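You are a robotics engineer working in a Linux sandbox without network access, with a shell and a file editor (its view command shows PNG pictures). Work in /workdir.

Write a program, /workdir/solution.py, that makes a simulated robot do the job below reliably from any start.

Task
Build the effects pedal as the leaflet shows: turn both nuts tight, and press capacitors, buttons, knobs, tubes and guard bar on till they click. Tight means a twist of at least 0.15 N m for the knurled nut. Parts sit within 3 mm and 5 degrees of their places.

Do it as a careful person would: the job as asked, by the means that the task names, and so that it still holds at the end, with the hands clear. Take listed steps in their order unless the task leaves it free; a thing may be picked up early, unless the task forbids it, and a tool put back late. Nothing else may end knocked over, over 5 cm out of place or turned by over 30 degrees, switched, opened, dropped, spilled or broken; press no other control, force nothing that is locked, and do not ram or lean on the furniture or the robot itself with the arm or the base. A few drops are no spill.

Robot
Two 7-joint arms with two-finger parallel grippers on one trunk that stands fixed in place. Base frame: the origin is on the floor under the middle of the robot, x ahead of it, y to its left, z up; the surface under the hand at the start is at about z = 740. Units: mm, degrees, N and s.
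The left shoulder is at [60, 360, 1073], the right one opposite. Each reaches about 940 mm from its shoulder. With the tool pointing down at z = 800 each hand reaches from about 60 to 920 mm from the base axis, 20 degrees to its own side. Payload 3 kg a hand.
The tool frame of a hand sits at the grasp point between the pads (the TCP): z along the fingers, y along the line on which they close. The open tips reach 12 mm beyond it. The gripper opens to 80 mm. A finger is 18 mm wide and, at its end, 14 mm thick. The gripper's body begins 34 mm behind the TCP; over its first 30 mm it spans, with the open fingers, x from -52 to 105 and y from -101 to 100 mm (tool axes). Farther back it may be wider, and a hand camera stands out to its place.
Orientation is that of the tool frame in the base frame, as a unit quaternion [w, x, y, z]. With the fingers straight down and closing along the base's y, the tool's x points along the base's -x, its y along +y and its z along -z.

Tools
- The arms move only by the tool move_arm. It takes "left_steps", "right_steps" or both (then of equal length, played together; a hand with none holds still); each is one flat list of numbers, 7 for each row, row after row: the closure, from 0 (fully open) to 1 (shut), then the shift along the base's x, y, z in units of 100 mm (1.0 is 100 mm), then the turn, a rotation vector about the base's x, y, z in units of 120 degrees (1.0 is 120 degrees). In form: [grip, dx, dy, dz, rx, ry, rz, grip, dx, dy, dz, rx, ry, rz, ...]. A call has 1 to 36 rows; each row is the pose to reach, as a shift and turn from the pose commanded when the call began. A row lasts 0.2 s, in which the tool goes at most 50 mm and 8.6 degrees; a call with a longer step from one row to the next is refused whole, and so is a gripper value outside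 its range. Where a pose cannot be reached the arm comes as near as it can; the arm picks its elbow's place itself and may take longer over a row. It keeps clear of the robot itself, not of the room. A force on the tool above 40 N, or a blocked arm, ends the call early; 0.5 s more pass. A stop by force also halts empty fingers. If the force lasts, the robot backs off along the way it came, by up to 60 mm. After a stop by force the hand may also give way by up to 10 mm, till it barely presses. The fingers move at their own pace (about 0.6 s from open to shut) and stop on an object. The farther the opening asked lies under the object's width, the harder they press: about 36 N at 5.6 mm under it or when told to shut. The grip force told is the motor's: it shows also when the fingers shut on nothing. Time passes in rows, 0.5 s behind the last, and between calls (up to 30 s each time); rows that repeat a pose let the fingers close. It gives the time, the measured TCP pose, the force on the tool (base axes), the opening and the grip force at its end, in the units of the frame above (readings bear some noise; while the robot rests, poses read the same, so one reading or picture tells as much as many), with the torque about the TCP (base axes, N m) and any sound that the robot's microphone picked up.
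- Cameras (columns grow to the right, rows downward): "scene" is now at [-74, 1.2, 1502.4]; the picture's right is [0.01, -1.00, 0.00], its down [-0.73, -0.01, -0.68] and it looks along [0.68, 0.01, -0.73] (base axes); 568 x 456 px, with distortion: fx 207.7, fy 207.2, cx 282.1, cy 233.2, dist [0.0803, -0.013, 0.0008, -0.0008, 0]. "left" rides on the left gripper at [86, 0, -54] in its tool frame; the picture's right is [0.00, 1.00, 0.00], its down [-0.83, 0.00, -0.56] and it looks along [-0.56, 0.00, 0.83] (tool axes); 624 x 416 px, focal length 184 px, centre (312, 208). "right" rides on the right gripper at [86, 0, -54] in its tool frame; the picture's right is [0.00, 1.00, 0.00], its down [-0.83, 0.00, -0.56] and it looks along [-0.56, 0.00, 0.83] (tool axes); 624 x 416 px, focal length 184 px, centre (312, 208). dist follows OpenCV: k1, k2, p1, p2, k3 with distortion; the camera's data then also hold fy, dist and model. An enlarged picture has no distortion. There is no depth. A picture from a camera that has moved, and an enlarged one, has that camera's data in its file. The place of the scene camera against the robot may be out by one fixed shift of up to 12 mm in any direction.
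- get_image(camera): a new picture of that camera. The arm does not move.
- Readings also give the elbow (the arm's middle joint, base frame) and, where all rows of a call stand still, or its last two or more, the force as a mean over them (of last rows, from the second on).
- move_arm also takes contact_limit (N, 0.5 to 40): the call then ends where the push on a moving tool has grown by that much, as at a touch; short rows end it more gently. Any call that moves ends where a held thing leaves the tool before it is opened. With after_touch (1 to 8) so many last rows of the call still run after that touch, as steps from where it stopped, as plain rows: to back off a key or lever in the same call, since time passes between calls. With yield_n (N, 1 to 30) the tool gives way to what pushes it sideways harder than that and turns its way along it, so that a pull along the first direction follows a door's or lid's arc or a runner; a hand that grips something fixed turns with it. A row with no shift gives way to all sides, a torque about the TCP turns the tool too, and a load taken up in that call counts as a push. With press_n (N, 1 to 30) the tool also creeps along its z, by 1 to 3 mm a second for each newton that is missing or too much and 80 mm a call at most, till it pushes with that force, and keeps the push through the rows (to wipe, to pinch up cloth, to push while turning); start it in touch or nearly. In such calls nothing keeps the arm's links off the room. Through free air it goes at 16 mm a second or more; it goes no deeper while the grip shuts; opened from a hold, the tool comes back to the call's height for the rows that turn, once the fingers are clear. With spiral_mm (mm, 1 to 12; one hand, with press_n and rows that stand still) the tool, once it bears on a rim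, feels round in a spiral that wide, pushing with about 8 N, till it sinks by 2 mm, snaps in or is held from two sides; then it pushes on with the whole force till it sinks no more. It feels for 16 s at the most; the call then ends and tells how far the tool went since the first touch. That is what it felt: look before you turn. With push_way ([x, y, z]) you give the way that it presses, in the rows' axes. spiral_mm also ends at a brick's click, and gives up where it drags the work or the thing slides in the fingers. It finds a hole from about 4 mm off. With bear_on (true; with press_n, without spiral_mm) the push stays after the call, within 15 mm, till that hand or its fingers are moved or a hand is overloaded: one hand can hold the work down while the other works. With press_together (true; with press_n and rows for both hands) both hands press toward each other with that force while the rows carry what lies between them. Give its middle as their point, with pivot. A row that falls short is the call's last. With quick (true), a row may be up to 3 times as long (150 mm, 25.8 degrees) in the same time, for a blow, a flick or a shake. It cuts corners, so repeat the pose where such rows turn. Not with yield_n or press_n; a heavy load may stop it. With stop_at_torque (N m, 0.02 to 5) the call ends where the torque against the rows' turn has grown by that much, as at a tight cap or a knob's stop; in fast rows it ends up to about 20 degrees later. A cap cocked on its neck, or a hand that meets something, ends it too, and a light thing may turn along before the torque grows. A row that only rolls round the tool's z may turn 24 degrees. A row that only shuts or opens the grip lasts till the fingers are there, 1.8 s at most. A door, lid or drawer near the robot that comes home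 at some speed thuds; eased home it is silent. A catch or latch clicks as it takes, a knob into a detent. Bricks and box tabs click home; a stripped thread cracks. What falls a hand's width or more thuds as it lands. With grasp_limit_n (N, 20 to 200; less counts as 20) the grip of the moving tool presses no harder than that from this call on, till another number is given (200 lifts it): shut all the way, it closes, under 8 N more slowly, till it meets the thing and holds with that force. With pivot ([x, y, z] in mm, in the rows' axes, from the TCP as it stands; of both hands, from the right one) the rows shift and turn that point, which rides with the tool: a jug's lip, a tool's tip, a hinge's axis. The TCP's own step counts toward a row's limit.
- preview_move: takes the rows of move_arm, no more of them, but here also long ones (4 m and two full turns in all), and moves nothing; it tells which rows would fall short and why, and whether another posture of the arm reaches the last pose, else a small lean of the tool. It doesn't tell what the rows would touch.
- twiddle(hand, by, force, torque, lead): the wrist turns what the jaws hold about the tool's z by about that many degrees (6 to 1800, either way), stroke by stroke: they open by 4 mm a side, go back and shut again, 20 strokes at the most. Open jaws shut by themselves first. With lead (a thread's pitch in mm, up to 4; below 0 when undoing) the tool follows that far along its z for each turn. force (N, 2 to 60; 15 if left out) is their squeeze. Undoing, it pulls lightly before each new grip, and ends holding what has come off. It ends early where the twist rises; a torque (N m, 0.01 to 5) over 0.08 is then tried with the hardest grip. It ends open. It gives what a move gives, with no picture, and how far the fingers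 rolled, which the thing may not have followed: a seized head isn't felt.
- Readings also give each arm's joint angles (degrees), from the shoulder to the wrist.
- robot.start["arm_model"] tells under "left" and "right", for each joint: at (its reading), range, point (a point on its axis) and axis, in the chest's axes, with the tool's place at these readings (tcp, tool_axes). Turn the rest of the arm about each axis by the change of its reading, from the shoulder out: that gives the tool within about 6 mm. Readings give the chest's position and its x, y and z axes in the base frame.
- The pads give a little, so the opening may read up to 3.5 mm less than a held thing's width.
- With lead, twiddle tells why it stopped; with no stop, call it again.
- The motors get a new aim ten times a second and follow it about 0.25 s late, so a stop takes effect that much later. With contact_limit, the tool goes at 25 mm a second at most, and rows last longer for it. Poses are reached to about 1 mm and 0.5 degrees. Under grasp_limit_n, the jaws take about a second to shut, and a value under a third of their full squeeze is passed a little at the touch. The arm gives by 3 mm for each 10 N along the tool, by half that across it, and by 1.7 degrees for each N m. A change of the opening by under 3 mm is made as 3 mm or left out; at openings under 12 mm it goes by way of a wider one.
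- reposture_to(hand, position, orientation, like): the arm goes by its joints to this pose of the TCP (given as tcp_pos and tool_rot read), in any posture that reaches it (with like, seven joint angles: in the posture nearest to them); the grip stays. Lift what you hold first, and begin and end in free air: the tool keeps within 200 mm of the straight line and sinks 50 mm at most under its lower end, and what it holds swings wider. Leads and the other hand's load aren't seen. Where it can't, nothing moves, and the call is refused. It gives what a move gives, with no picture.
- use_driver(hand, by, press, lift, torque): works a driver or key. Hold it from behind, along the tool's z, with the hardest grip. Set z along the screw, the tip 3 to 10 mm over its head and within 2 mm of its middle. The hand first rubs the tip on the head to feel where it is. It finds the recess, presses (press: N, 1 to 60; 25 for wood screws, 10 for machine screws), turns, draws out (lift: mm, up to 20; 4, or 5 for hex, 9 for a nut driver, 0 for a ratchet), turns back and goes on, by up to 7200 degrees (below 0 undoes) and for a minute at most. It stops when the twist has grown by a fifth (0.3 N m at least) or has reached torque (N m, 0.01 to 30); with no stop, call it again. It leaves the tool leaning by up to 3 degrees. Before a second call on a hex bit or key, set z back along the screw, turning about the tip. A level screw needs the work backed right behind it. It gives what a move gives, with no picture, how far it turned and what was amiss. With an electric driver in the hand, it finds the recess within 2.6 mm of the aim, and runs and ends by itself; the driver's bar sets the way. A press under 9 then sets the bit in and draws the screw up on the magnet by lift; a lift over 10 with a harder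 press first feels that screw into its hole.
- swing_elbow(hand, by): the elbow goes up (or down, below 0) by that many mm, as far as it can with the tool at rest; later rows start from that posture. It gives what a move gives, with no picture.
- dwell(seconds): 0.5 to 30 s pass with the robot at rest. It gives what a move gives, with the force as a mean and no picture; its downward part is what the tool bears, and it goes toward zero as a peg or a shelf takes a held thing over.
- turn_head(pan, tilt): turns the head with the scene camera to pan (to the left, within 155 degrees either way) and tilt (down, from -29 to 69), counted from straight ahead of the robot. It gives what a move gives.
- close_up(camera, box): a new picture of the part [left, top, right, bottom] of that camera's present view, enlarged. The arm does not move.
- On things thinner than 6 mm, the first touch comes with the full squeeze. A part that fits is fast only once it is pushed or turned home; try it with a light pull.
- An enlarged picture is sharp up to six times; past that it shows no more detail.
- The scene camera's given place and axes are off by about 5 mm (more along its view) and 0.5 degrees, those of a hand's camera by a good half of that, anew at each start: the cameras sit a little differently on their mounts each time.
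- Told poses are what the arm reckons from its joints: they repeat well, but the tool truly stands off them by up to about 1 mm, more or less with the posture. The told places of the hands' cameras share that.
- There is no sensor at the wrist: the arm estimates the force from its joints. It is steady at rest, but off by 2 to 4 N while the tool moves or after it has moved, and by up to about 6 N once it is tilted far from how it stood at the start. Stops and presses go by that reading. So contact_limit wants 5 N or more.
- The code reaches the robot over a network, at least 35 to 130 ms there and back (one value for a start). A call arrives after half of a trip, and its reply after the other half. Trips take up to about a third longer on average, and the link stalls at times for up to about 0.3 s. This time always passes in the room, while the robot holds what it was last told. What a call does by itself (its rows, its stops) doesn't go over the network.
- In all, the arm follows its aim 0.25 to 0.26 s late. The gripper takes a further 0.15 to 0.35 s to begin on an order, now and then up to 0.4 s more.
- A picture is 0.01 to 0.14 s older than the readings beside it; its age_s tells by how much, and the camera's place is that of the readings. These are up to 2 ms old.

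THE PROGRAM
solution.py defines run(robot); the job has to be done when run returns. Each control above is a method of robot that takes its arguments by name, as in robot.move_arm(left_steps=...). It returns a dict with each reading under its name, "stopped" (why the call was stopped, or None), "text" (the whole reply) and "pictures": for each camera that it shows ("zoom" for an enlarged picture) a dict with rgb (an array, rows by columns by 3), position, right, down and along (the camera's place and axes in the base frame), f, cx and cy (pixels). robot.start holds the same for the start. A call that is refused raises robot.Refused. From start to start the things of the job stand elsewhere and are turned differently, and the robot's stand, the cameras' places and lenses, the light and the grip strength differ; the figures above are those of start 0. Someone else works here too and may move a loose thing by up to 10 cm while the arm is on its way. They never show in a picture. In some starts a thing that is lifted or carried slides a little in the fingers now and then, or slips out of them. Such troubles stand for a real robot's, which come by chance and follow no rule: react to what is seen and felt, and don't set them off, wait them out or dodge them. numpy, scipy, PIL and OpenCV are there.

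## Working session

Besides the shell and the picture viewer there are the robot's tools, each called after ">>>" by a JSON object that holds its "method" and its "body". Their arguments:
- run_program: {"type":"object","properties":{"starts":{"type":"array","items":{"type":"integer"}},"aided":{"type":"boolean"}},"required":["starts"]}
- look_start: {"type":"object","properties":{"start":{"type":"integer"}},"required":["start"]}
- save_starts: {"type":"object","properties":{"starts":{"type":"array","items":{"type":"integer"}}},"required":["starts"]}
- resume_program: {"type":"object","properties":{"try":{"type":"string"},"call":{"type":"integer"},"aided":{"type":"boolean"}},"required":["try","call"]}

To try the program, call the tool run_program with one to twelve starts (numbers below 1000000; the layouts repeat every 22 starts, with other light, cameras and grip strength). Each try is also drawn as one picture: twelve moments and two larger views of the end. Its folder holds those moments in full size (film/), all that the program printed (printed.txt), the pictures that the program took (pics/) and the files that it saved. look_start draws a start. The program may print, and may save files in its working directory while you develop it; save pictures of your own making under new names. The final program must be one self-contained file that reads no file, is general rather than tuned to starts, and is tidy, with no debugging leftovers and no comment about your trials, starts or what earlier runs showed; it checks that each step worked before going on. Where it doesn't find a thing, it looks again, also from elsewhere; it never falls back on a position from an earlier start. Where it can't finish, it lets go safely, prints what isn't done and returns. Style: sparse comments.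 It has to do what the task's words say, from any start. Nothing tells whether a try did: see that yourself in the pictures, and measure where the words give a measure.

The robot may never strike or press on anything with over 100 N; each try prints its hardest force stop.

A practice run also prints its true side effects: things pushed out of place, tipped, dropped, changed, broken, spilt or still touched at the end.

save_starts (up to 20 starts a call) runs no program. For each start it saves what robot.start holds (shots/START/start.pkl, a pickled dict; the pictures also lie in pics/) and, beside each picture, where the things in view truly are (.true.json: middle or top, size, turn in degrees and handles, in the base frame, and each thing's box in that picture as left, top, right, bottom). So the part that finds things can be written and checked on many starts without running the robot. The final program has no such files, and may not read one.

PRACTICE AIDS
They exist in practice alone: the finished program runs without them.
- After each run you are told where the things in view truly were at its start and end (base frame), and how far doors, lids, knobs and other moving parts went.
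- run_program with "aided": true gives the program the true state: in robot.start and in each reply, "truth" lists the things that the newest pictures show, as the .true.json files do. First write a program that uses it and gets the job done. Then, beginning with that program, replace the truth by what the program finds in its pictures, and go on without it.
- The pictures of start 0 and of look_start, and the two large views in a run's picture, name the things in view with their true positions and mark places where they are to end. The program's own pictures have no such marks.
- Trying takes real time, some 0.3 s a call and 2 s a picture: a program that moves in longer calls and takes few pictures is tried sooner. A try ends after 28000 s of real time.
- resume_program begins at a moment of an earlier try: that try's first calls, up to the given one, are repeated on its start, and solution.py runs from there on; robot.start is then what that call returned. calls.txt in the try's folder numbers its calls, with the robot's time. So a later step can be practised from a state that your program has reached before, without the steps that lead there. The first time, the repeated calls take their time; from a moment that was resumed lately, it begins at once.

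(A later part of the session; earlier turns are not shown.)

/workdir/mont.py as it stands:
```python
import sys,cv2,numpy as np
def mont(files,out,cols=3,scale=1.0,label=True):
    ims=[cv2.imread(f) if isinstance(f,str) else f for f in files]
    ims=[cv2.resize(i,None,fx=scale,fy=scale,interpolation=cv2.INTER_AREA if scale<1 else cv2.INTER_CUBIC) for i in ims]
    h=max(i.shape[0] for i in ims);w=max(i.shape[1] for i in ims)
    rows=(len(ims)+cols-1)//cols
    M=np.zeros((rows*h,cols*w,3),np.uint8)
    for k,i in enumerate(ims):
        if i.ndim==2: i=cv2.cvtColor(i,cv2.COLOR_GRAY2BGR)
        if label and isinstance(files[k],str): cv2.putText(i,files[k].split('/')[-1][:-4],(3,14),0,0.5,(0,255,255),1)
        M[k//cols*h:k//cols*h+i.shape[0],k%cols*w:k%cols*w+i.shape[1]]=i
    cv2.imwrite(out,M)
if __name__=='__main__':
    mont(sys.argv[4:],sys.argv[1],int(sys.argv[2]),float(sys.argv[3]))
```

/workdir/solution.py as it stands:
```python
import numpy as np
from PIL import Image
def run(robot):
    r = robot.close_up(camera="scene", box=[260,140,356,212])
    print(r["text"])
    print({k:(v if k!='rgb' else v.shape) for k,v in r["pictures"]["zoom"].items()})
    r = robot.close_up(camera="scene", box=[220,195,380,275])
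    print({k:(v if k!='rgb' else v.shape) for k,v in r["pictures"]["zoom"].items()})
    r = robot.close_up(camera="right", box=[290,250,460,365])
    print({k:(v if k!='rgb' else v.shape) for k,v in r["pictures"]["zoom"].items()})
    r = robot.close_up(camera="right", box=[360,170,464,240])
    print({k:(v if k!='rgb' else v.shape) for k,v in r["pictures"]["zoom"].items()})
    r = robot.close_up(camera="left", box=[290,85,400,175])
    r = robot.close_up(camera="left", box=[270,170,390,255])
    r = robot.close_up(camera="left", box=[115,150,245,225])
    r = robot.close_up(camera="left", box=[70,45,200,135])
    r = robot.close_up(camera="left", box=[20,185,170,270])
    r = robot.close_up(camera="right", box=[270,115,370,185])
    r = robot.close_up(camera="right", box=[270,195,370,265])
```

View /tmp/m.png

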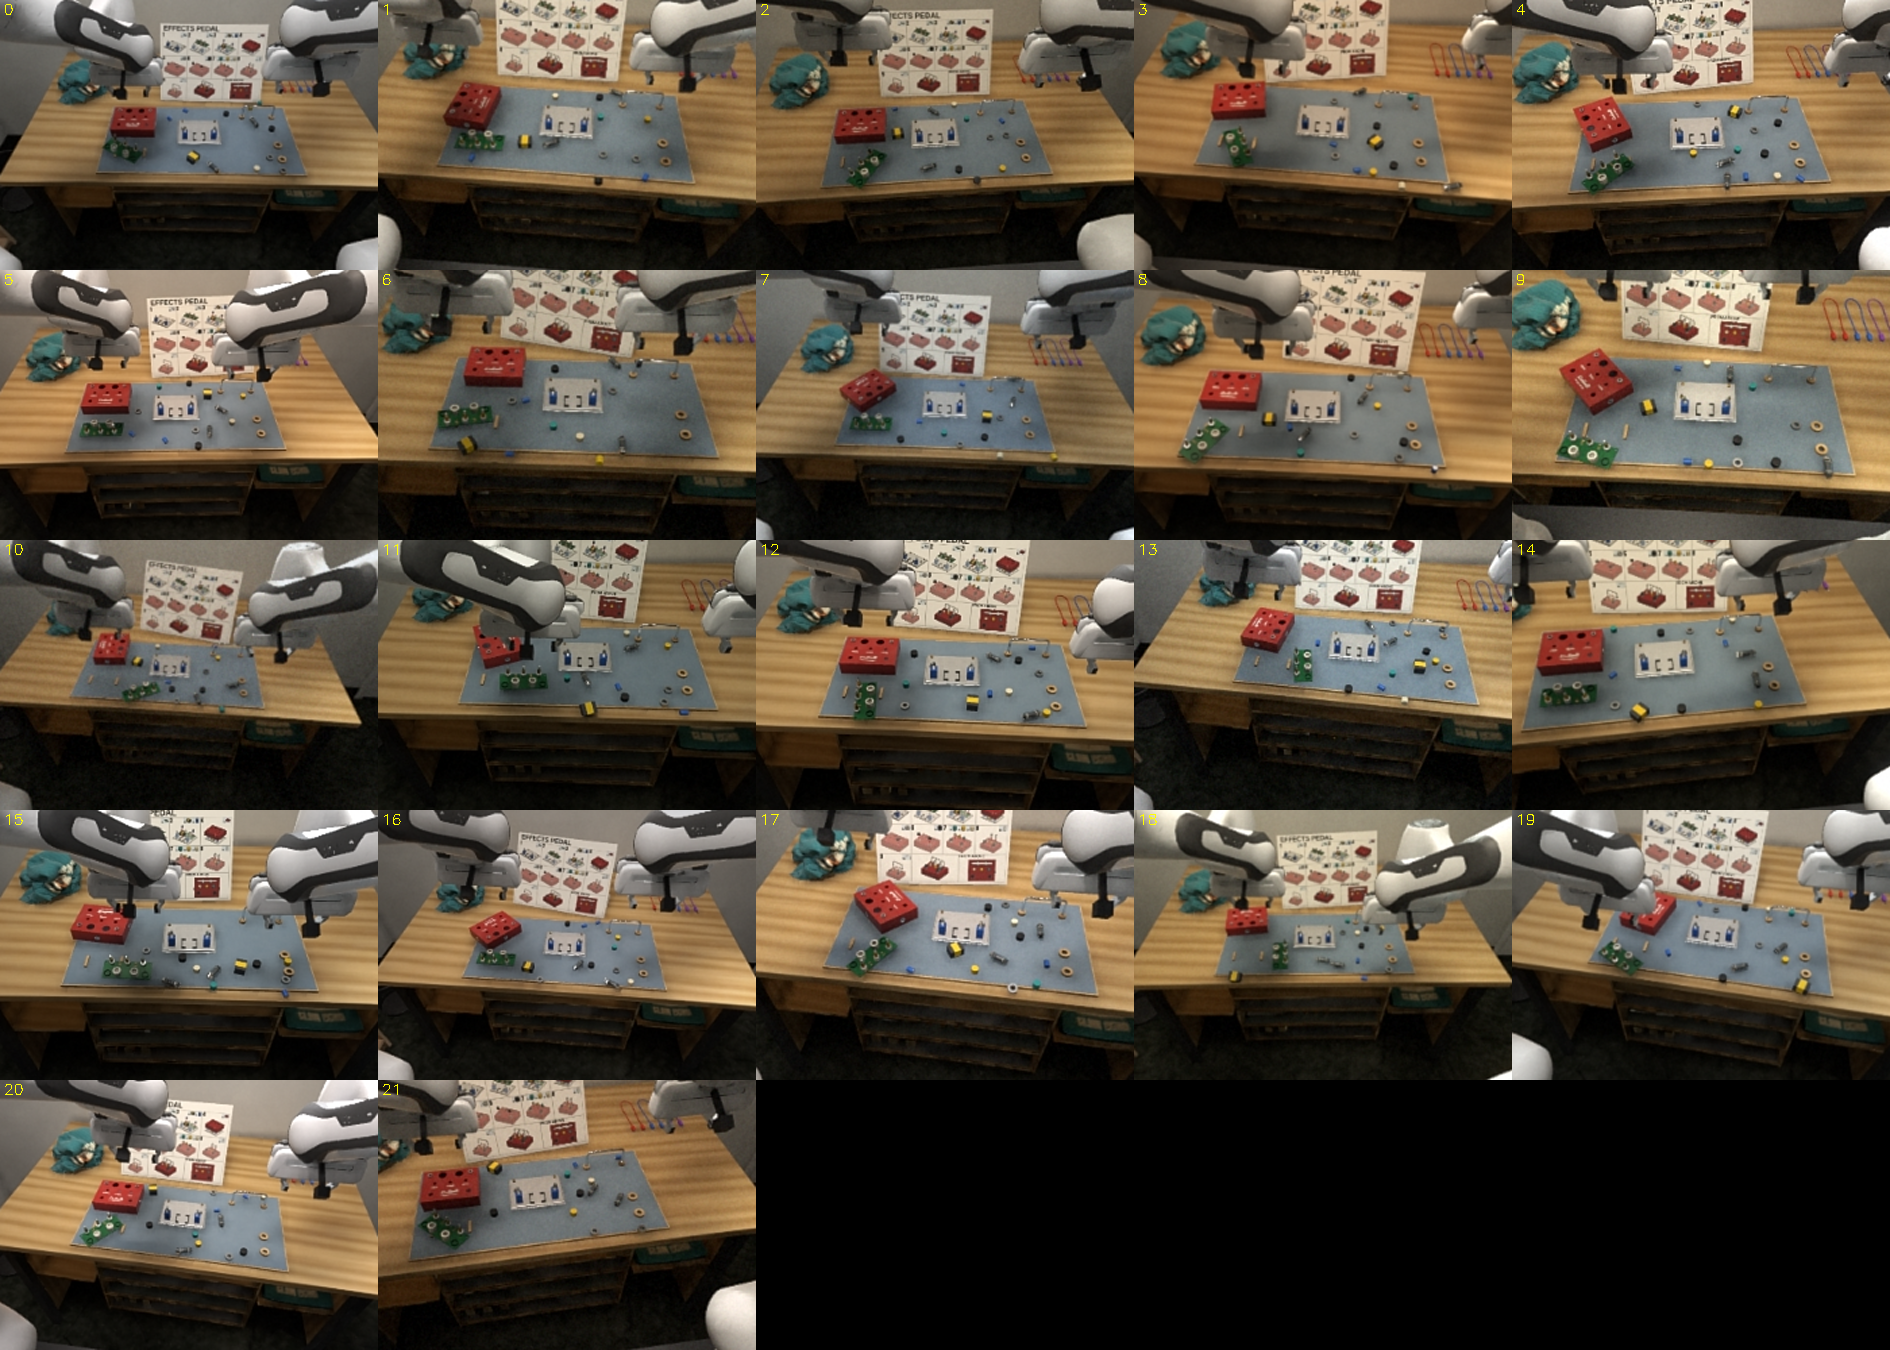

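```bash
mkdir -p /workdir/dev; cd /workdir; cat > dev/mini.py <<'E'
import numpy as np, pickle, time
from scipy.spatial.transform import Rotation as Rot
def quat_R(q): return Rot.from_quat([q[1],q[2],q[3],q[0]]).as_matrix()
def rot(axis,deg):
    a=np.array(axis,float); return Rot.from_rotvec(a/np.linalg.norm(a)*np.radians(deg)).as_matrix()
DOWN=np.diag([-1.,1,-1])
def down(yaw=0): return rot([0,0,1],yaw)@DOWN
class Bot:
    def __init__(s,robot):
        s.r=robot; s.st=dict(robot.start); s.grip={'left':0.,'right':0.}; s.shots=[]
    def upd(s,r):
        s.st.update({k:v for k,v in r.items() if k not in('pictures',)}); return r
    def pose(s,h): return np.array(s.st[h+'_tcp_pos'],float),quat_R(s.st[h+'_tool_rot'])
    def go(s,h,p=None,R=None,grip=None,step=40,astep=8,hold=1,**kw):
        p0,R0=s.pose(h)
        p=p0 if p is None else np.array(p,float); R=R0 if R is None else R
        if grip is not None: s.grip[h]=grip
        d=p-p0; w=Rot.from_matrix(R@R0.T).as_rotvec(degrees=True)
        n=int(max(1,np.ceil(np.linalg.norm(d)/step),np.ceil(np.linalg.norm(w)/astep)))
        rows=[[s.grip[h],*(d*min(1,k/n)/100),*(w*min(1,k/n)/120)] for k in range(1,n+1+hold)]
        r=s.upd(s.r.move_arm(**{h+'_steps':[float(x) for r in rows for x in r]},**kw))
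        return r
    def zoom(s,cam,point,z=3,name=''):
        if cam=='scene': c=s.r.start['pictures']['scene']; pos=c['position']; A=np.array([c['right'],c['down'],c['along']]); f,cx,cy=c['f'],c['cx'],c['cy']; H,W=c['rgb'].shape[:2]
        else:
            p,R=s.pose(cam); pos=p+R@[86,0,-54]; A=np.array([[0,1,0],[-.828,0,-.561],[-.561,0,.828]])@R.T
            c=s.r.start['pictures'][cam]; f,cx,cy=c['f'],c['cx'],c['cy']; H,W=c['rgb'].shape[:2]
        v=A@(np.array(point)-pos); u=cx+f*v[0]/v[2]; w=cy+f*v[1]/v[2]
        bw,bh=W/z,H/z
        l=np.clip(u-bw/2,0,W-bw); t=np.clip(w-bh/2,0,H-bh)
        r=s.r.close_up(camera=cam,box=[int(round(l)),int(round(t)),int(round(l+bw)),int(round(t+bh))])
        pic=dict(r['pictures']['zoom']); pic['name']=name; pic['cam']=cam; pic['truth']=r.get('truth')
        pic['left']=s.pose('left'); pic['rightp']=s.pose('right')
        s.shots.append(pic); return pic
    def save(s): pickle.dump(s.shots,open('shots.pkl','wb'))
E
cat > dev/e1.py <<'E'
def run(robot):
    b=Bot(robot)
    t=time.time()
    r=b.go('right',[600,-200,1000],down(0)); print(r['text'],r.keys(),r['pictures'].keys(),time.time()-t)
    r=robot.preview_move(right_steps=[0,1,0,0,0,0,0, 0,2.5,0,-2,0,0,0, 0,2.9,1,-2.4,0,0,0]); print(r)
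    r=b.go('left',[500,400,1050],down(0)); print(r['text'],time.time()-t)
    # leaflet
    b.go('right',[680,-60,960],rot([0,1,0],-25)@down(0))
    b.zoom('right',[900,-60,860],1.5,'leaf')
    for y in (30,-60,-150):
        for z,x in ((800,880),(900,930)):
            b.zoom('right',[x,y,z],4,'leaf')
    for yaw in (0,-80,80):
        R=down(yaw); c=np.array([655,-60,770.])
        p=c+[0,0,170]-R@[86,0,-54]+R@[50,0,0]
        r=b.go('right',p,R); print(r['text'])
        b.zoom('right',c,2.5,'base')
        for d in ([-35,50,30],[-35,-50,30],[10,55,0],[10,-55,0],[-35,0,-10]):
            b.zoom('right',c+d,6,'based')
    print(time.time()-t)
    b.go('right',[500,-350,1000],down(0))
    for nm,c in (('board',[557,211,770.]),('cover',[690,185,790.])):
      for yaw in (0,-70,70):
        R=down(yaw); c=np.array(c)
        p=c+[0,0,170]-R@[86,0,-54]+R@[50,0,0]
        r=b.go('left',p,R)
        b.zoom('left',c,2.5,nm)
    # the hands
    b.go('left',[500,150,1000],rot([1,0,0],-70)@down(-90))
    b.go('right',[500,-150,1000],down(0))
    b.zoom('left',[500,-150,1050],1.5,'hand')
    b.zoom('left',[500,-150,1010],4,'hand')
    b.go('right',[500,-150,1000],down(90))
    b.zoom('left',[500,-150,1050],1.5,'hand')
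    b.zoom('left',[500,-150,1010],4,'hand')
    b.zoom('right',[500,-150,1000],2,'own')
    r=b.go('right',grip=0.75,hold=3); print(r['text'])
    b.zoom('right',[500,-150,1000],4,'own')
    print(time.time()-t)
    b.save()
E
cat dev/mini.py dev/e1.py > solution.py
```

```text
(no output)
```

>>> {"method": "run_program", "body": {"starts": [0], "aided": true}}

```text
start 0: the program ran to its end; ended at 52 s after 55 calls; force stops 0; side effects: none; picture: runs/004_start0/film.png
truly, at the start (base frame, mm): circuit board middle [557.0, 211.0, 777.0], turned 63.0 degrees; transformer middle [524.0, -37.0, 761.0], turned 139.0 degrees; pedal cover middle [690.0, 185.0, 772.0], turned -90.0 degrees; blue capacitor middle [772.0, -10.0, 756.0], turned 145.0 degrees; blue capacitor middle [723.0, 53.0, 756.0], turned 123.0 degrees; knurled nut middle [533.0, -301.0, 754.0], turned 96.0 degrees; knurled nut middle [477.0, -332.0, 754.0], turned -31.0 degrees; foot button middle [755.0, -173.0, 756.0], turned 64.0 degrees; foot button middle [672.0, -335.0, 756.0], turned 96.0 degrees; cream knob middle [481.0, -246.0, 757.0], turned -93.0 degrees; yellow knob middle [792.0, -274.0, 757.0], turned -60.0 degrees; teal knob middle [829.0, -319.0, 749.0], turned -103.0 degrees; amplifier tube middle [483.0, -104.0, 759.0], turned -49.0 degrees; amplifier tube middle [705.0, -274.0, 759.0], turned 110.0 degrees; guard bar middle [740.0, -290.0, 783.0], turned -90.0 degrees; pedal base middle [655.0, -60.0, 783.0], turned -90.0 degrees
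truly, at the end (base frame, mm): circuit board middle [557.0, 211.0, 777.0], turned 63.0 degrees; transformer middle [524.0, -37.0, 761.0], turned 139.0 degrees; pedal cover middle [690.0, 185.0, 772.0], turned -90.0 degrees; blue capacitor middle [772.0, -10.0, 756.0], turned 145.0 degrees; blue capacitor middle [723.0, 53.0, 756.0], turned 123.0 degrees; knurled nut middle [533.0, -301.0, 754.0], turned 96.0 degrees; knurled nut middle [477.0, -332.0, 754.0], turned -31.0 degrees; foot button middle [755.0, -173.0, 756.0], turned 64.0 degrees; foot button middle [672.0, -335.0, 756.0], turned 96.0 degrees; cream knob middle [481.0, -246.0, 757.0], turned -93.0 degrees; yellow knob middle [792.0, -274.0, 757.0], turned -60.0 degrees; teal knob middle [829.0, -319.0, 749.0], turned -103.0 degrees; amplifier tube middle [483.0, -104.0, 759.0], turned -49.0 degrees; amplifier tube middle [705.0, -274.0, 759.0], turned 110.0 degrees; guard bar middle [740.0, -290.0, 783.0], turned -90.0 degrees; pedal base middle [655.0, -60.0, 783.0], turned -90.0 degrees
.0001, 1.0]]
head pan, tilt: [0.8, 47.3]
t: 11.5
left_tcp_pos: [499.9, 399.3, 1050.1]
left_tool_rot: [0.0, -0.001, 1.0, 0.0]
left_contact_force: [0.7, -1.3, -1.7]
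left_moment: [0.04, -0.05, 0.04]
left_width: 80.0
left_grip_force: 0.1
left_joint angles: [4.9, -17.0, -9.6, 140.1, -3.4, 56.8, -2.4]
left_elbow: [45.9, 375.0, 1399.0]
right_tcp_pos: [661.9, -94.7, 886.1]
right_tool_rot: [0.001, 0.641, 0.768, 0.005]
right_contact_force: [0.6, 0.2, -1.7]
right_moment: [-0.06, 0.08, -0.05]
right_width: 80.0
right_grip_force: 0.1
right_joint angles: [25.5, 31.3, -1.9, 102.9, 1.7, 45.3, 102.4]
right_elbow: [273.1, -261.9, 1299.9]
right joints allow a turn about the tool's z of: [40.0, -340.0]
chest position: [-0.0, -0.1, 1072.8]
chest axes: [[1.0, 0.0, 0.0], [0.0, 1.0, 0.0], [0.0, 0.0, 1.0]]
head pan, tilt: [0.8, 47.3]
t: 16.9
left_tcp_pos: [500.0, 399.3, 1050.1]
left_tool_rot: [0.0, -0.001, 1.0, 0.0]
left_contact_force: [1.2, -0.7, -1.3]
left_moment: [0.09, 0.0, 0.0]
left_width: 80.0
left_grip_force: 0.0
left_joint angles: [4.9, -17.1, -9.6, 140.1, -3.4, 56.8, -2.4]
left_elbow: [45.9, 375.0, 1399.0]
right_tcp_pos: [660.5, -24.9, 886.3]
right_tool_rot: [0.002, -0.641, 0.767, -0.003]
right_contact_force: [0.5, 0.1, -0.7]
right_moment: [-0.04, 0.03, 0.09]
right_width: 80.0
right_grip_force: 0.1
right_joint angles: [6.4, 39.7, 27.2, 93.7, -22.1, 51.7, -37.9]
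right_elbow: [313.0, -294.1, 1269.1]
right joints allow a turn about the tool's z of: [190.0, -190.0]
chest position: [-0.0, -0.1, 1072.8]
chest axes: [[1.0, 0.0, 0.0], [0.0, 1.0, 0.0], [0.0, 0.0, 1.0]]
head pan, tilt: [0.8, 47.3]
21.711024045944214
t: 52.0
left_tcp_pos: [499.9, 150.7, 999.8]
left_tool_rot: [0.409, 0.579, 0.578, -0.404]
left_contact_force: [3.2, 1.4, -0.9]
left_mean force: [3.43, 1.6, -1.0]
left_moment: [-0.21, 0.03, -0.27]
left_width: 80.0
left_grip_force: 0.0
left_joint angles: [-82.2, 66.3, 89.0, 149.0, 9.6, 23.7, -96.8]
left_elbow: [181.0, 636.1, 1199.0]
right_tcp_pos: [500.4, -150.0, 999.6]
right_tool_rot: [0.001, 0.708, -0.706, -0.002]
right_contact_force: [-0.1, -0.3, -0.8]
right_mean force: [-0.13, -0.31, -0.76]
right_moment: [0.13, 0.01, -0.05]
right_width: 19.7
right_grip_force: 0.1
right_joint angles: [1.5, -5.3, 23.8, 135.6, 3.1, 49.4, -67.0]
right_elbow: [105.1, -325.9, 1395.2]
right joints allow a turn about the tool's z of: [220.0, -140.0]
chest position: [-0.0, -0.1, 1072.8]
chest axes: [[1.0, 0.0, 0.0], [0.0, 1.0, 0.0], [0.0, 0.0, 1.0]]
head pan, tilt: [0.8, 47.3]
54.63820934295654
```

```bash
cd /workdir; ls runs; ls runs/*/ | tail; ls $(ls -d runs/* | tail -1)/pics | grep png | tr '\n' ' '
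```

```text
003_start0
004_start0
solution.py

runs/004_start0/:
calls.txt
film
film.png
pics
printed.txt
shots.pkl
solution.py
000_left.png 000_right.png 000_scene.png 006_zoom.png 007_zoom.png 008_zoom.png 009_zoom.png 010_zoom.png 011_zoom.png 012_zoom.png 014_zoom.png 015_zoom.png 016_zoom.png 017_zoom.png 018_zoom.png 019_zoom.png 022_zoom.png 023_zoom.png 024_zoom.png 025_zoom.png 026_zoom.png 027_zoom.png 030_zoom.png 031_zoom.png 032_zoom.png 033_zoom.png 034_zoom.png 035_zoom.png 039_zoom.png 041_zoom.png 044_zoom.png 046_zoom.png 049_zoom.png 051_zoom.png 055_zoom.png 056_zoom.png 059_zoom.png 060_zoom.png 061_zoom.png 063_zoom.png 
```

```bash
cd /workdir/runs/004_start0; head -c 3500 printed.txt | grep -v -e chest -e elbow -e '^left'; cd pics; python3 ../../../mont.py /tmp/m.png 3 1 0{06,07,08,09,10,11}_zoom.png;  python3 ../../../mont.py /tmp/m2.png 3 1 0{55,56,59,60,61,63}_zoom.png
```

```text
t: 1.6
right_tcp_pos: [599.6, -199.7, 999.9]
right_tool_rot: [0.0, 0.0, 1.0, 0.0]
right_contact_force: [-0.6, 0.2, -1.1]
right_moment: [-0.11, -0.15, -0.09]
right_width: 80.0
right_grip_force: 0.0
right_joint angles: [7.2, 7.2, 9.5, 120.6, -1.5, 52.3, 17.5]
right joints allow a turn about the tool's z of: [100.0, -230.0]
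{'stopped': None, 'text': 'right hand would fall short: row 3 (row 3: the arm is stretched; short by 116.0 mm and 0.0 degrees; no clear posture reaches the last pose from here)', 'right hand would fall short': 'row 3 (row 3: the arm is stretched; short by 116.0 mm and 0.0 degrees; no clear posture reaches the last pose from here)', 'truth': [{'name': 'circuit board', 'centre': [557.0, 211.0, 777.0], 'size': [136.0, 56.0, 43.0], 'yaw': 63.0, 'tilt': 5, 'foot_top_z': [749.0, 805.0]}, {'name': 'transformer', 'centre': [524.0, -37.0, 761.0], 'size': [40.0, 30.0, 24.0], 'yaw': 139.0, 'tilt': 0, 'foot_top_z': [749.0, 773.0]}, {'name': 'pedal cover', 'centre': [690.0, 185.0, 772.0], 'size': [160.0, 124.0, 47.0], 'yaw': -90.0, 'tilt': 0, 'foot_top_z': [749.0, 796.0], 'handles': [[747.0, 161.0, 787.0]]}, {'name': 'blue capacitor', 'centre': [772.0, -10.0, 756.0], 'size': [14.0, 14.0, 20.0], 'yaw': 145.0, 'tilt': 90, 'foot_top_z': [748.0, 764.0]}, {'name': 'blue capacitor', 'centre': [723.0, 53.0, 756.0], 'size': [14.0, 14.0, 20.0], 'yaw': 123.0, 'tilt': 90, 'foot_top_z': [748.0, 764.0]}, {'name': 'knurled nut', 'centre': [533.0, -301.0, 754.0], 'size': [24.0, 24.0, 10.0], 'yaw': 96.0, 'tilt': 0, 'foot_top_z': [749.0, 759.0]}, {'name': 'knurled nut', 'centre': [477.0, -332.0, 754.0], 'size': [24.0, 24.0, 10.0], 'yaw': -31.0, 'tilt': 0, 'foot_top_z': [749.0, 759.0]}, {'name': 'foot button', 'centre': [755.0, -173.0, 756.0], 'size': [23.0, 23.0, 15.0], 'yaw': 64.0, 'tilt': 0, 'foot_top_z': [749.0, 764.0]}, {'name': 'foot button', 'centre': [672.0, -335.0, 756.0], 'size': [23.0, 23.0, 15.0], 'yaw': 96.0, 'tilt': 0, 'foot_top_z': [749.0, 764.0]}, {'name': 'cream knob', 'centre': [481.0, -246.0, 757.0], 'size': [19.0, 19.0, 17.0], 'yaw': -93.0, 'tilt': 0, 'foot_top_z': [749.0, 766.0]},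 {'name': 'yellow knob', 'centre': [792.0, -274.0, 757.0], 'size': [19.0, 19.0, 17.0], 'yaw': -60.0, 'tilt': 0, 'foot_top_z': [749.0, 766.0]}, {'name': 'teal knob', 'centre': [829.0, -319.0, 749.0], 'size': [19.0, 19.0, 17.0], 'yaw': -103.0, 'tilt': 86, 'foot_top_z': [736.0, 762.0]}, {'name': 'amplifier tube', 'centre': [483.0, -104.0, 759.0], 'size': [21.0, 20.0, 57.0], 'yaw': -49.0, 'tilt': 92, 'foot_top_z': [746.0, 772.0]}, {'name': 
```

View /tmp/m.png

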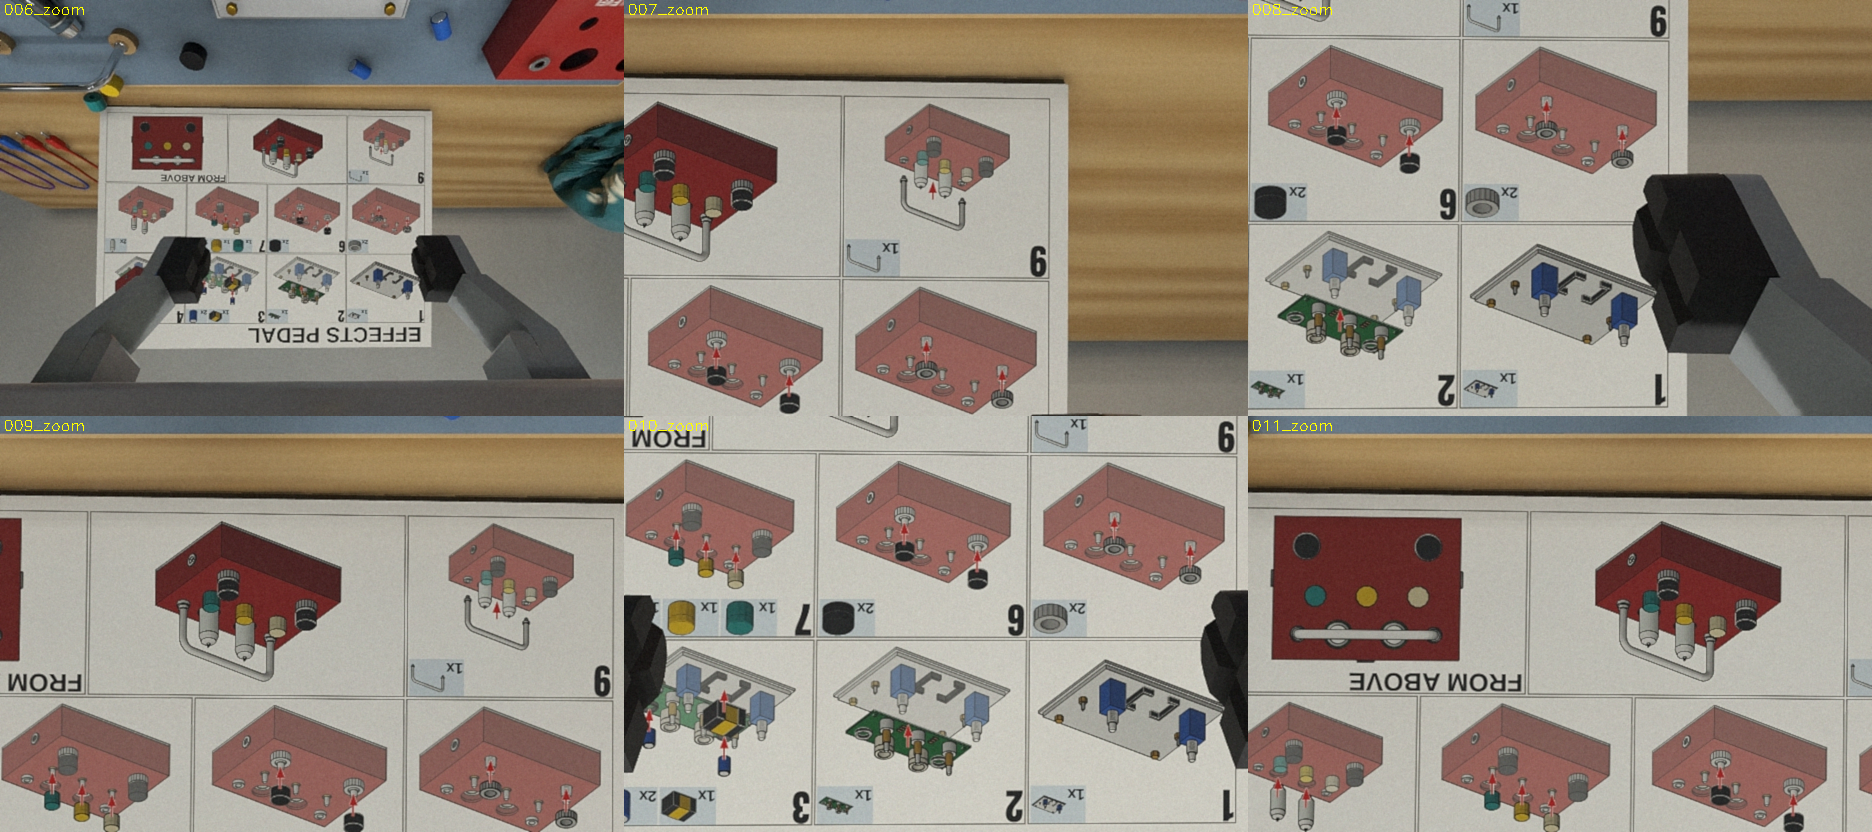

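View /tmp/m2.png

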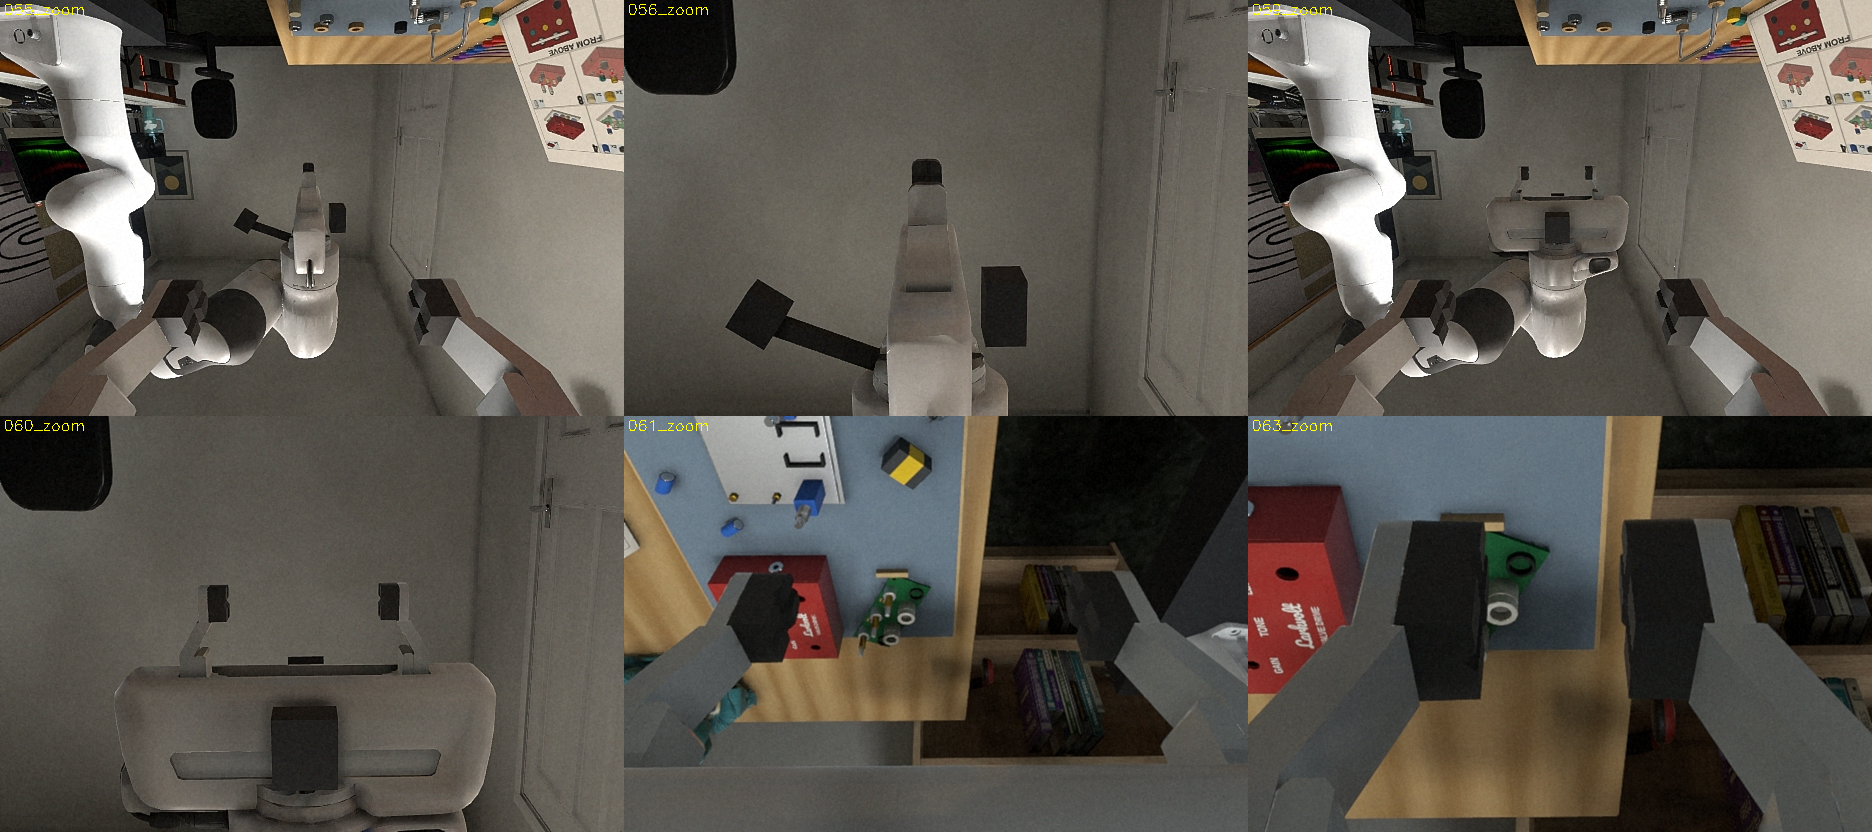

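```bash
cd /workdir/runs/004_start0/pics; python3 ../../../mont.py /tmp/m.png 3 1 0{14,15,17,22,23,26,39,41,44,46,49,51}_zoom.png
```

```text
(no output)
```

View /tmp/m.png

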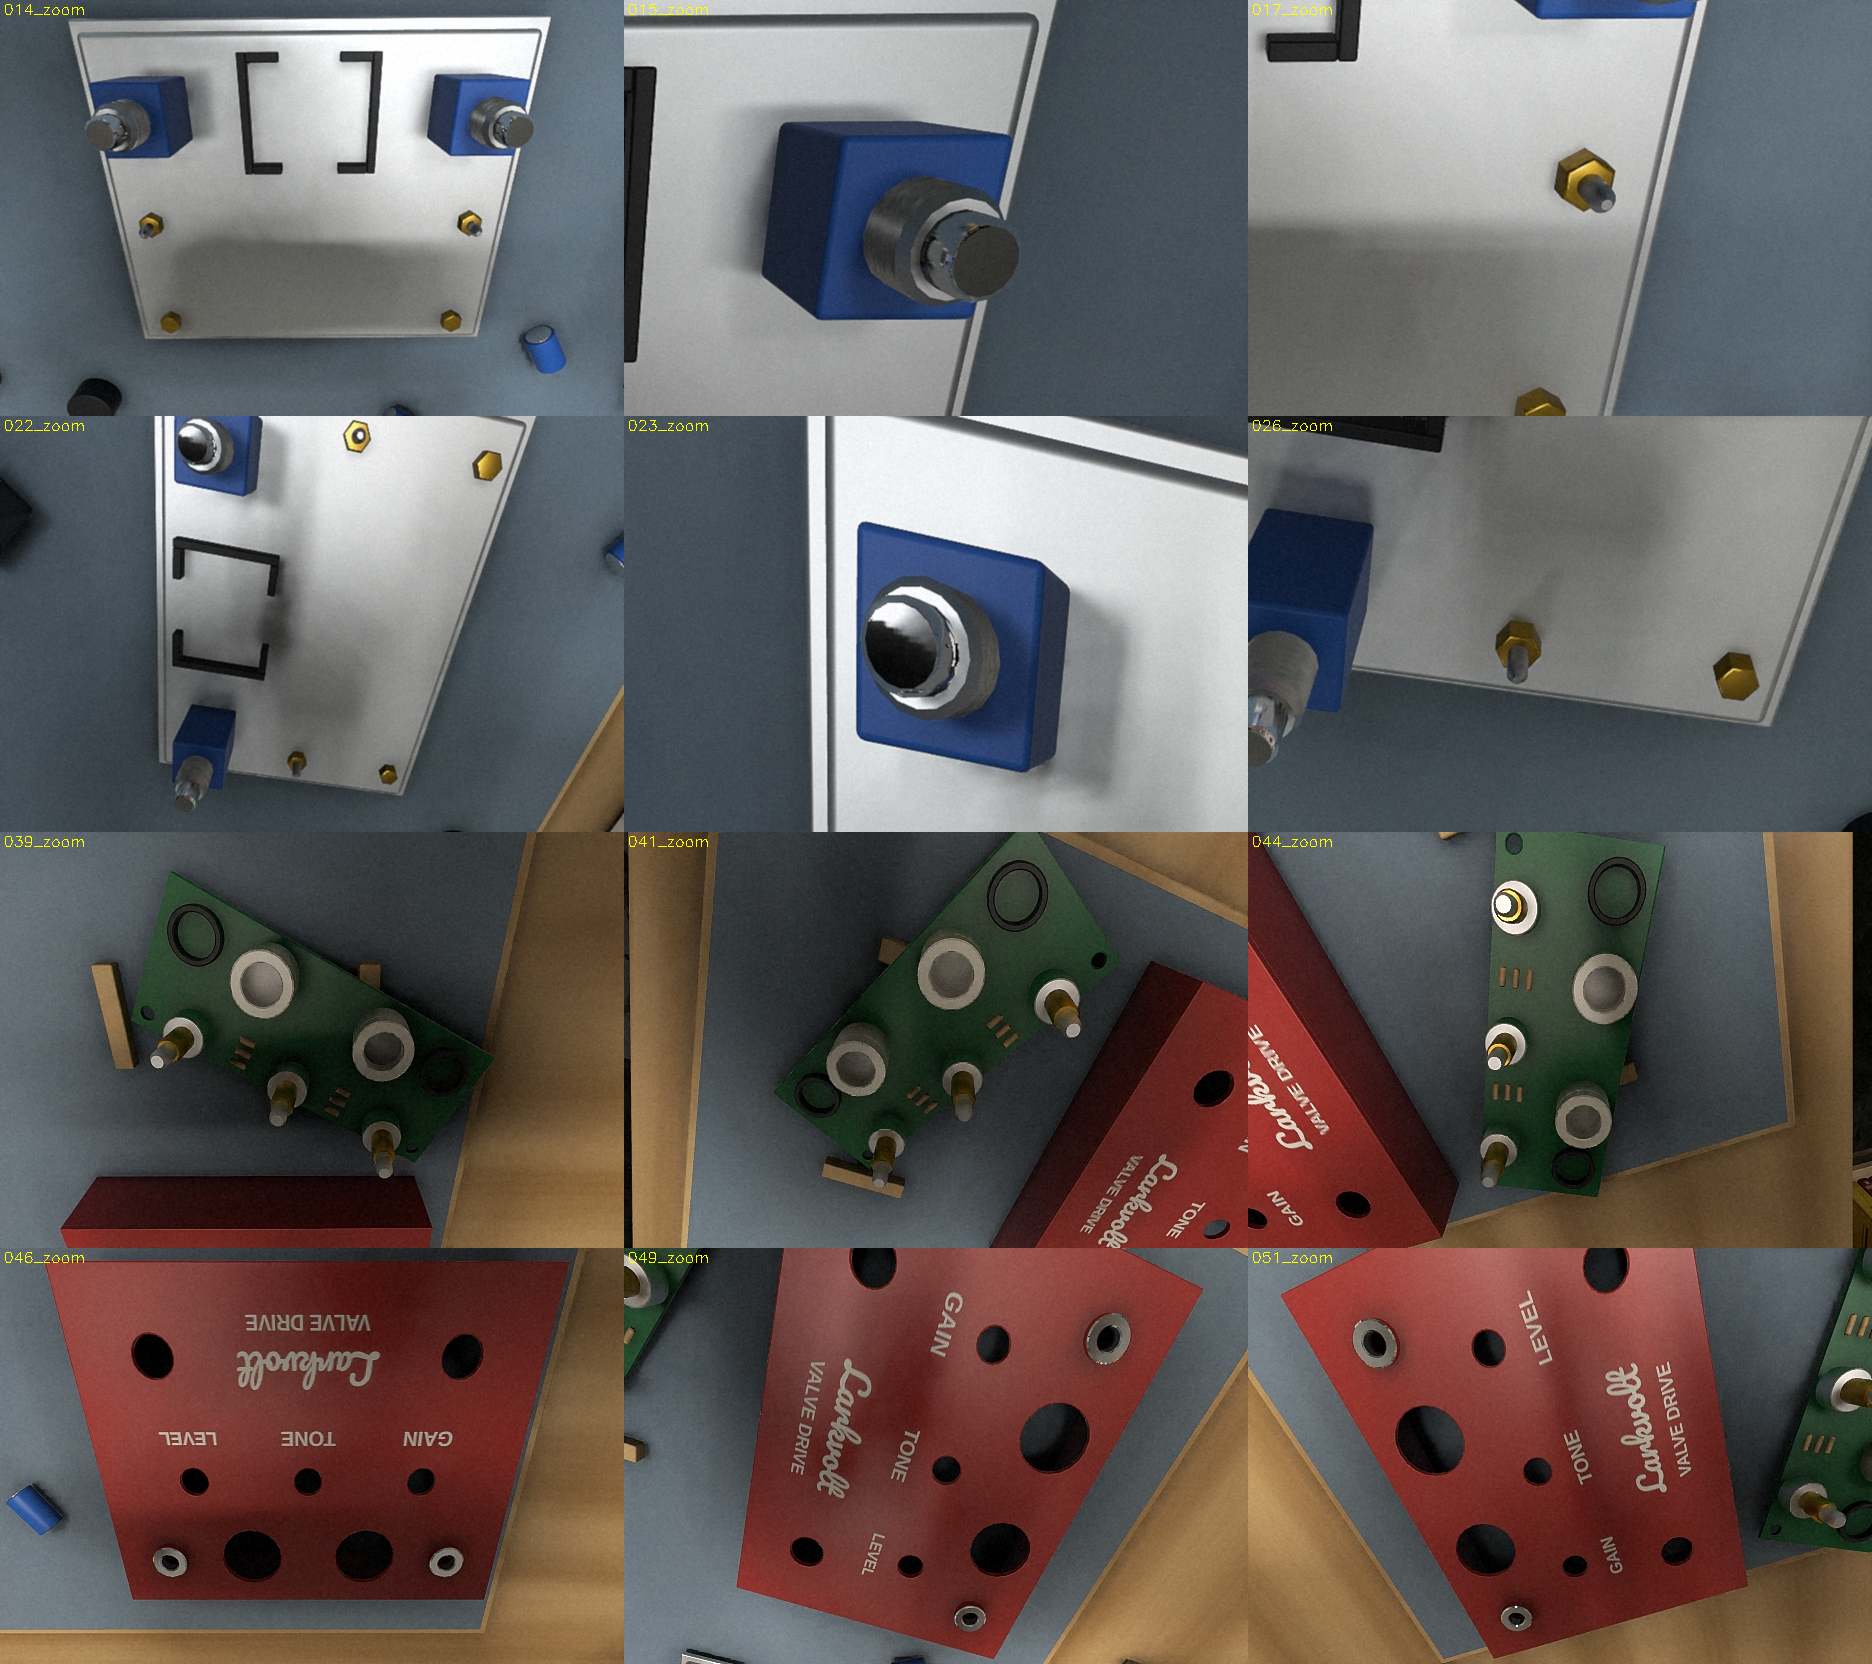

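```bash
cd /workdir; cat > dev/meas.py <<'E'
import numpy as np, cv2, pickle, sys
sys.path.insert(0,'/workdir'); sys.path.insert(0,'/workdir/dev')
from mini import *
from mont import mont
from scipy.optimize import least_squares
def cam(p,d=None):
    A=np.array([p['right'],p['down'],p['along']]); C=np.array(p['position'])
    if d is not None:
        C=C+A.T@d[:3]; A=Rot.from_rotvec(d[3:6],degrees=True).as_matrix()@A
    return C,A
def proj(p,P,d=None):
    C,A=cam(p,d); v=(np.asarray(P,float)-C)@A.T
    return np.stack([p['cx']+p['f']*v[...,0]/v[...,2],p['cy']+p['f']*v[...,1]/v[...,2]],-1)
def ortho(p,O,ex,ey,ru,rv,res=0.2,d=None,grid=10):
    u=np.arange(ru[0],ru[1],res); v=np.arange(rv[1],rv[0],-res)
    P=np.array(O,float)+u[None,:,None]*np.array(ex,float)+v[:,None,None]*np.array(ey,float)
    uv=proj(p,P,d).astype(np.float32)-0.5
    im=cv2.remap(np.ascontiguousarray(p['rgb'][...,::-1]),uv[...,0],uv[...,1],cv2.INTER_CUBIC)
    im=(255*(im/255.)**0.7).astype(np.uint8)
    if grid:
        o=im.copy()
        for g in range(int(np.ceil(ru[0]/grid))*grid,int(ru[1])+1,grid):
            x=int(round((g-ru[0])/res)); cv2.line(o,(x,0),(x,im.shape[0]),(0,255,0),1); cv2.putText(im,str(g),(x+2,10),0,0.35,(0,255,255))
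        for g in range(int(np.ceil(rv[0]/grid))*grid,int(rv[1])+1,grid):
            y=int(round((rv[1]-g)/res)); cv2.line(o,(0,y),(im.shape[1],y),(0,255,0),1); cv2.putText(im,str(g),(1,y-2),0,0.35,(0,255,255))
        im=cv2.addWeighted(im,0.75,o,0.25,0)
    return im
E
cat > dev/e2.py <<'E'
def run(robot):
    b=Bot(robot)
    b.go('right',[500,-350,1000],down(0))
    # side views of the hands
    b.go('left',[500,150,1000],rot([1,0,0],-70)@down(-90))
    b.go('right',[500,-60,980],down(0))
    b.zoom('left',[500,-60,990],6,'pad')
    b.go('right',[500,-60,980],down(45))
    b.zoom('left',np.array([500,-60,980])+down(45)@[0,-40,0],6,'pad')
    b.zoom('left',np.array([500,-60,980])+down(45)@[0,40,0],6,'pad')
    b.go('right',[500,-60,980],down(90),grip=0.8,hold=3)
    b.zoom('left',[500,-60,990],6,'pad')
    b.go('right',[500,-350,1000],down(0),grip=0)
    b.go('left',[500,300,1000],down(0))
    for g in (0,0.5,0.8,1):
        b.go('right',grip=g,hold=3)
        p,R=b.pose('right')
        w=b.st['right_width']
        if g==0: b.zoom('right',p,2,'own%.1f'%w)
        b.zoom('right',p+R@[0,w/2,0],6,'own%.1f'%w)
    b.go('right',grip=0)
    # low oblique views
    def view(h,c,dist,az,el,z,name):
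        c=np.array(c,float); d=rot([0,0,1],az)@[np.cos(np.radians(el)),0,-np.sin(np.radians(el))]
        R=rot([0,0,1],az)@rot([0,1,0],-(56-el)+15)@DOWN
        p=c-d*dist-R@[86,0,-54]
        b.go(h,np.maximum(p,[0,-999,900]),R); b.go(h,p,R); b.zoom(h,c,z,name)
        b.go(h,np.maximum(p,[0,-999,900]),R)
    view('right',[655,-60,775],260,0,25,4,'baseside')
    view('right',[655,-60,775],260,80,25,4,'baseside')
    view('right',[740,-290,780],260,0,25,4,'barside')
    view('right',[483,-104,759],150,40,70,6,'tube')
    view('right',[533,-301,754],150,0,45,6,'nut')
    view('right',[829,-319,749],190,0,50,6,'teal')
    view('right',[772,-10,756],170,50,50,6,'cap')
    b.go('right',[500,-350,1000],down(0))
    view('left',[557,211,775],260,-25,25,4,'boardside')
    view('left',[690,185,775],260,-70,25,4,'coverside')
    view('left',[730,185,790],150,0,80,4,'coverhole')
    b.save()
E
cat dev/mini.py dev/e2.py > solution.py
```

```text
(no output)
```

>>> {"method": "run_program", "body": {"starts": [0]}}

```text
start 0: the program ran to its end; ended at 79 s after 62 calls; force stops 0; side effects: none; picture: runs/005_start0/film.png
truly, at the start (base frame, mm): circuit board middle [557.0, 211.0, 777.0], turned 63.0 degrees; transformer middle [524.0, -37.0, 761.0], turned 139.0 degrees; pedal cover middle [690.0, 185.0, 772.0], turned -90.0 degrees; blue capacitor middle [772.0, -10.0, 756.0], turned 145.0 degrees; blue capacitor middle [723.0, 53.0, 756.0], turned 123.0 degrees; knurled nut middle [533.0, -301.0, 754.0], turned 96.0 degrees; knurled nut middle [477.0, -332.0, 754.0], turned -31.0 degrees; foot button middle [755.0, -173.0, 756.0], turned 64.0 degrees; foot button middle [672.0, -335.0, 756.0], turned 96.0 degrees; cream knob middle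 [481.0, -246.0, 757.0], turned -93.0 degrees; yellow knob middle [792.0, -274.0, 757.0], turned -60.0 degrees; teal knob middle [829.0, -319.0, 749.0], turned -103.0 degrees; amplifier tube middle [483.0, -104.0, 759.0], turned -49.0 degrees; amplifier tube middle [705.0, -274.0, 759.0], turned 110.0 degrees; guard bar middle [740.0, -290.0, 783.0], turned -90.0 degrees; pedal base middle [655.0, -60.0, 783.0], turned -90.0 degrees
truly, at the end (base frame, mm): circuit board middle [557.0, 211.0, 777.0], turned 63.0 degrees; transformer middle [524.0, -37.0, 761.0], turned 139.0 degrees; pedal cover middle [690.0, 185.0, 772.0], turned -90.0 degrees; blue capacitor middle [797.0, -115.0, 756.0], turned -32.0 degrees; blue capacitor middle [723.0, 53.0, 756.0], turned 123.0 degrees; knurled nut middle [533.0, -301.0, 754.0], turned 96.0 degrees; knurled nut middle [477.0, -332.0, 754.0], turned -31.0 degrees; foot button middle [755.0, -173.0, 756.0], turned 64.0 degrees; foot button middle [672.0, -335.0, 756.0], turned 96.0 degrees; cream knob middle [481.0, -246.0, 757.0], turned -93.0 degrees; yellow knob middle [792.0, -274.0, 757.0], turned -60.0 degrees; teal knob middle [829.0, -319.0, 749.0], turned -103.0 degrees; amplifier tube middle [483.0, -104.0, 759.0], turned -49.0 degrees; amplifier tube middle [705.0, -274.0, 759.0], turned 110.0 degrees; guard bar middle [740.0, -290.0, 783.0], turned -90.0 degrees; pedal base middle [655.0, -60.0, 783.0], turned -90.0 degrees
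```

```bash
cd /workdir; python3 - <<'E'
import sys; sys.path.insert(0,'dev')
from meas import *
import glob
S=pickle.load(open(sorted(glob.glob('runs/*'))[-1]+'/shots.pkl','rb'))
print([(i,s['name']) for i,s in enumerate(S)])
g=lambda s:(255*(s['rgb'][...,::-1]/255.)**0.6).astype(np.uint8)
mont([g(s) for s in S[:9]],'/tmp/m.png',3)
mont([s['rgb'][...,::-1].copy() for s in S[9:]],'/tmp/m2.png',3)
E
```

```text
[(0, 'pad'), (1, 'pad'), (2, 'pad'), (3, 'pad'), (4, 'own80.0'), (5, 'own80.0'), (6, 'own40.0'), (7, 'own15.9'), (8, 'own0.0'), (9, 'baseside'), (10, 'baseside'), (11, 'barside'), (12, 'tube'), (13, 'nut'), (14, 'teal'), (15, 'cap'), (16, 'boardside'), (17, 'coverside'), (18, 'coverhole')]
```

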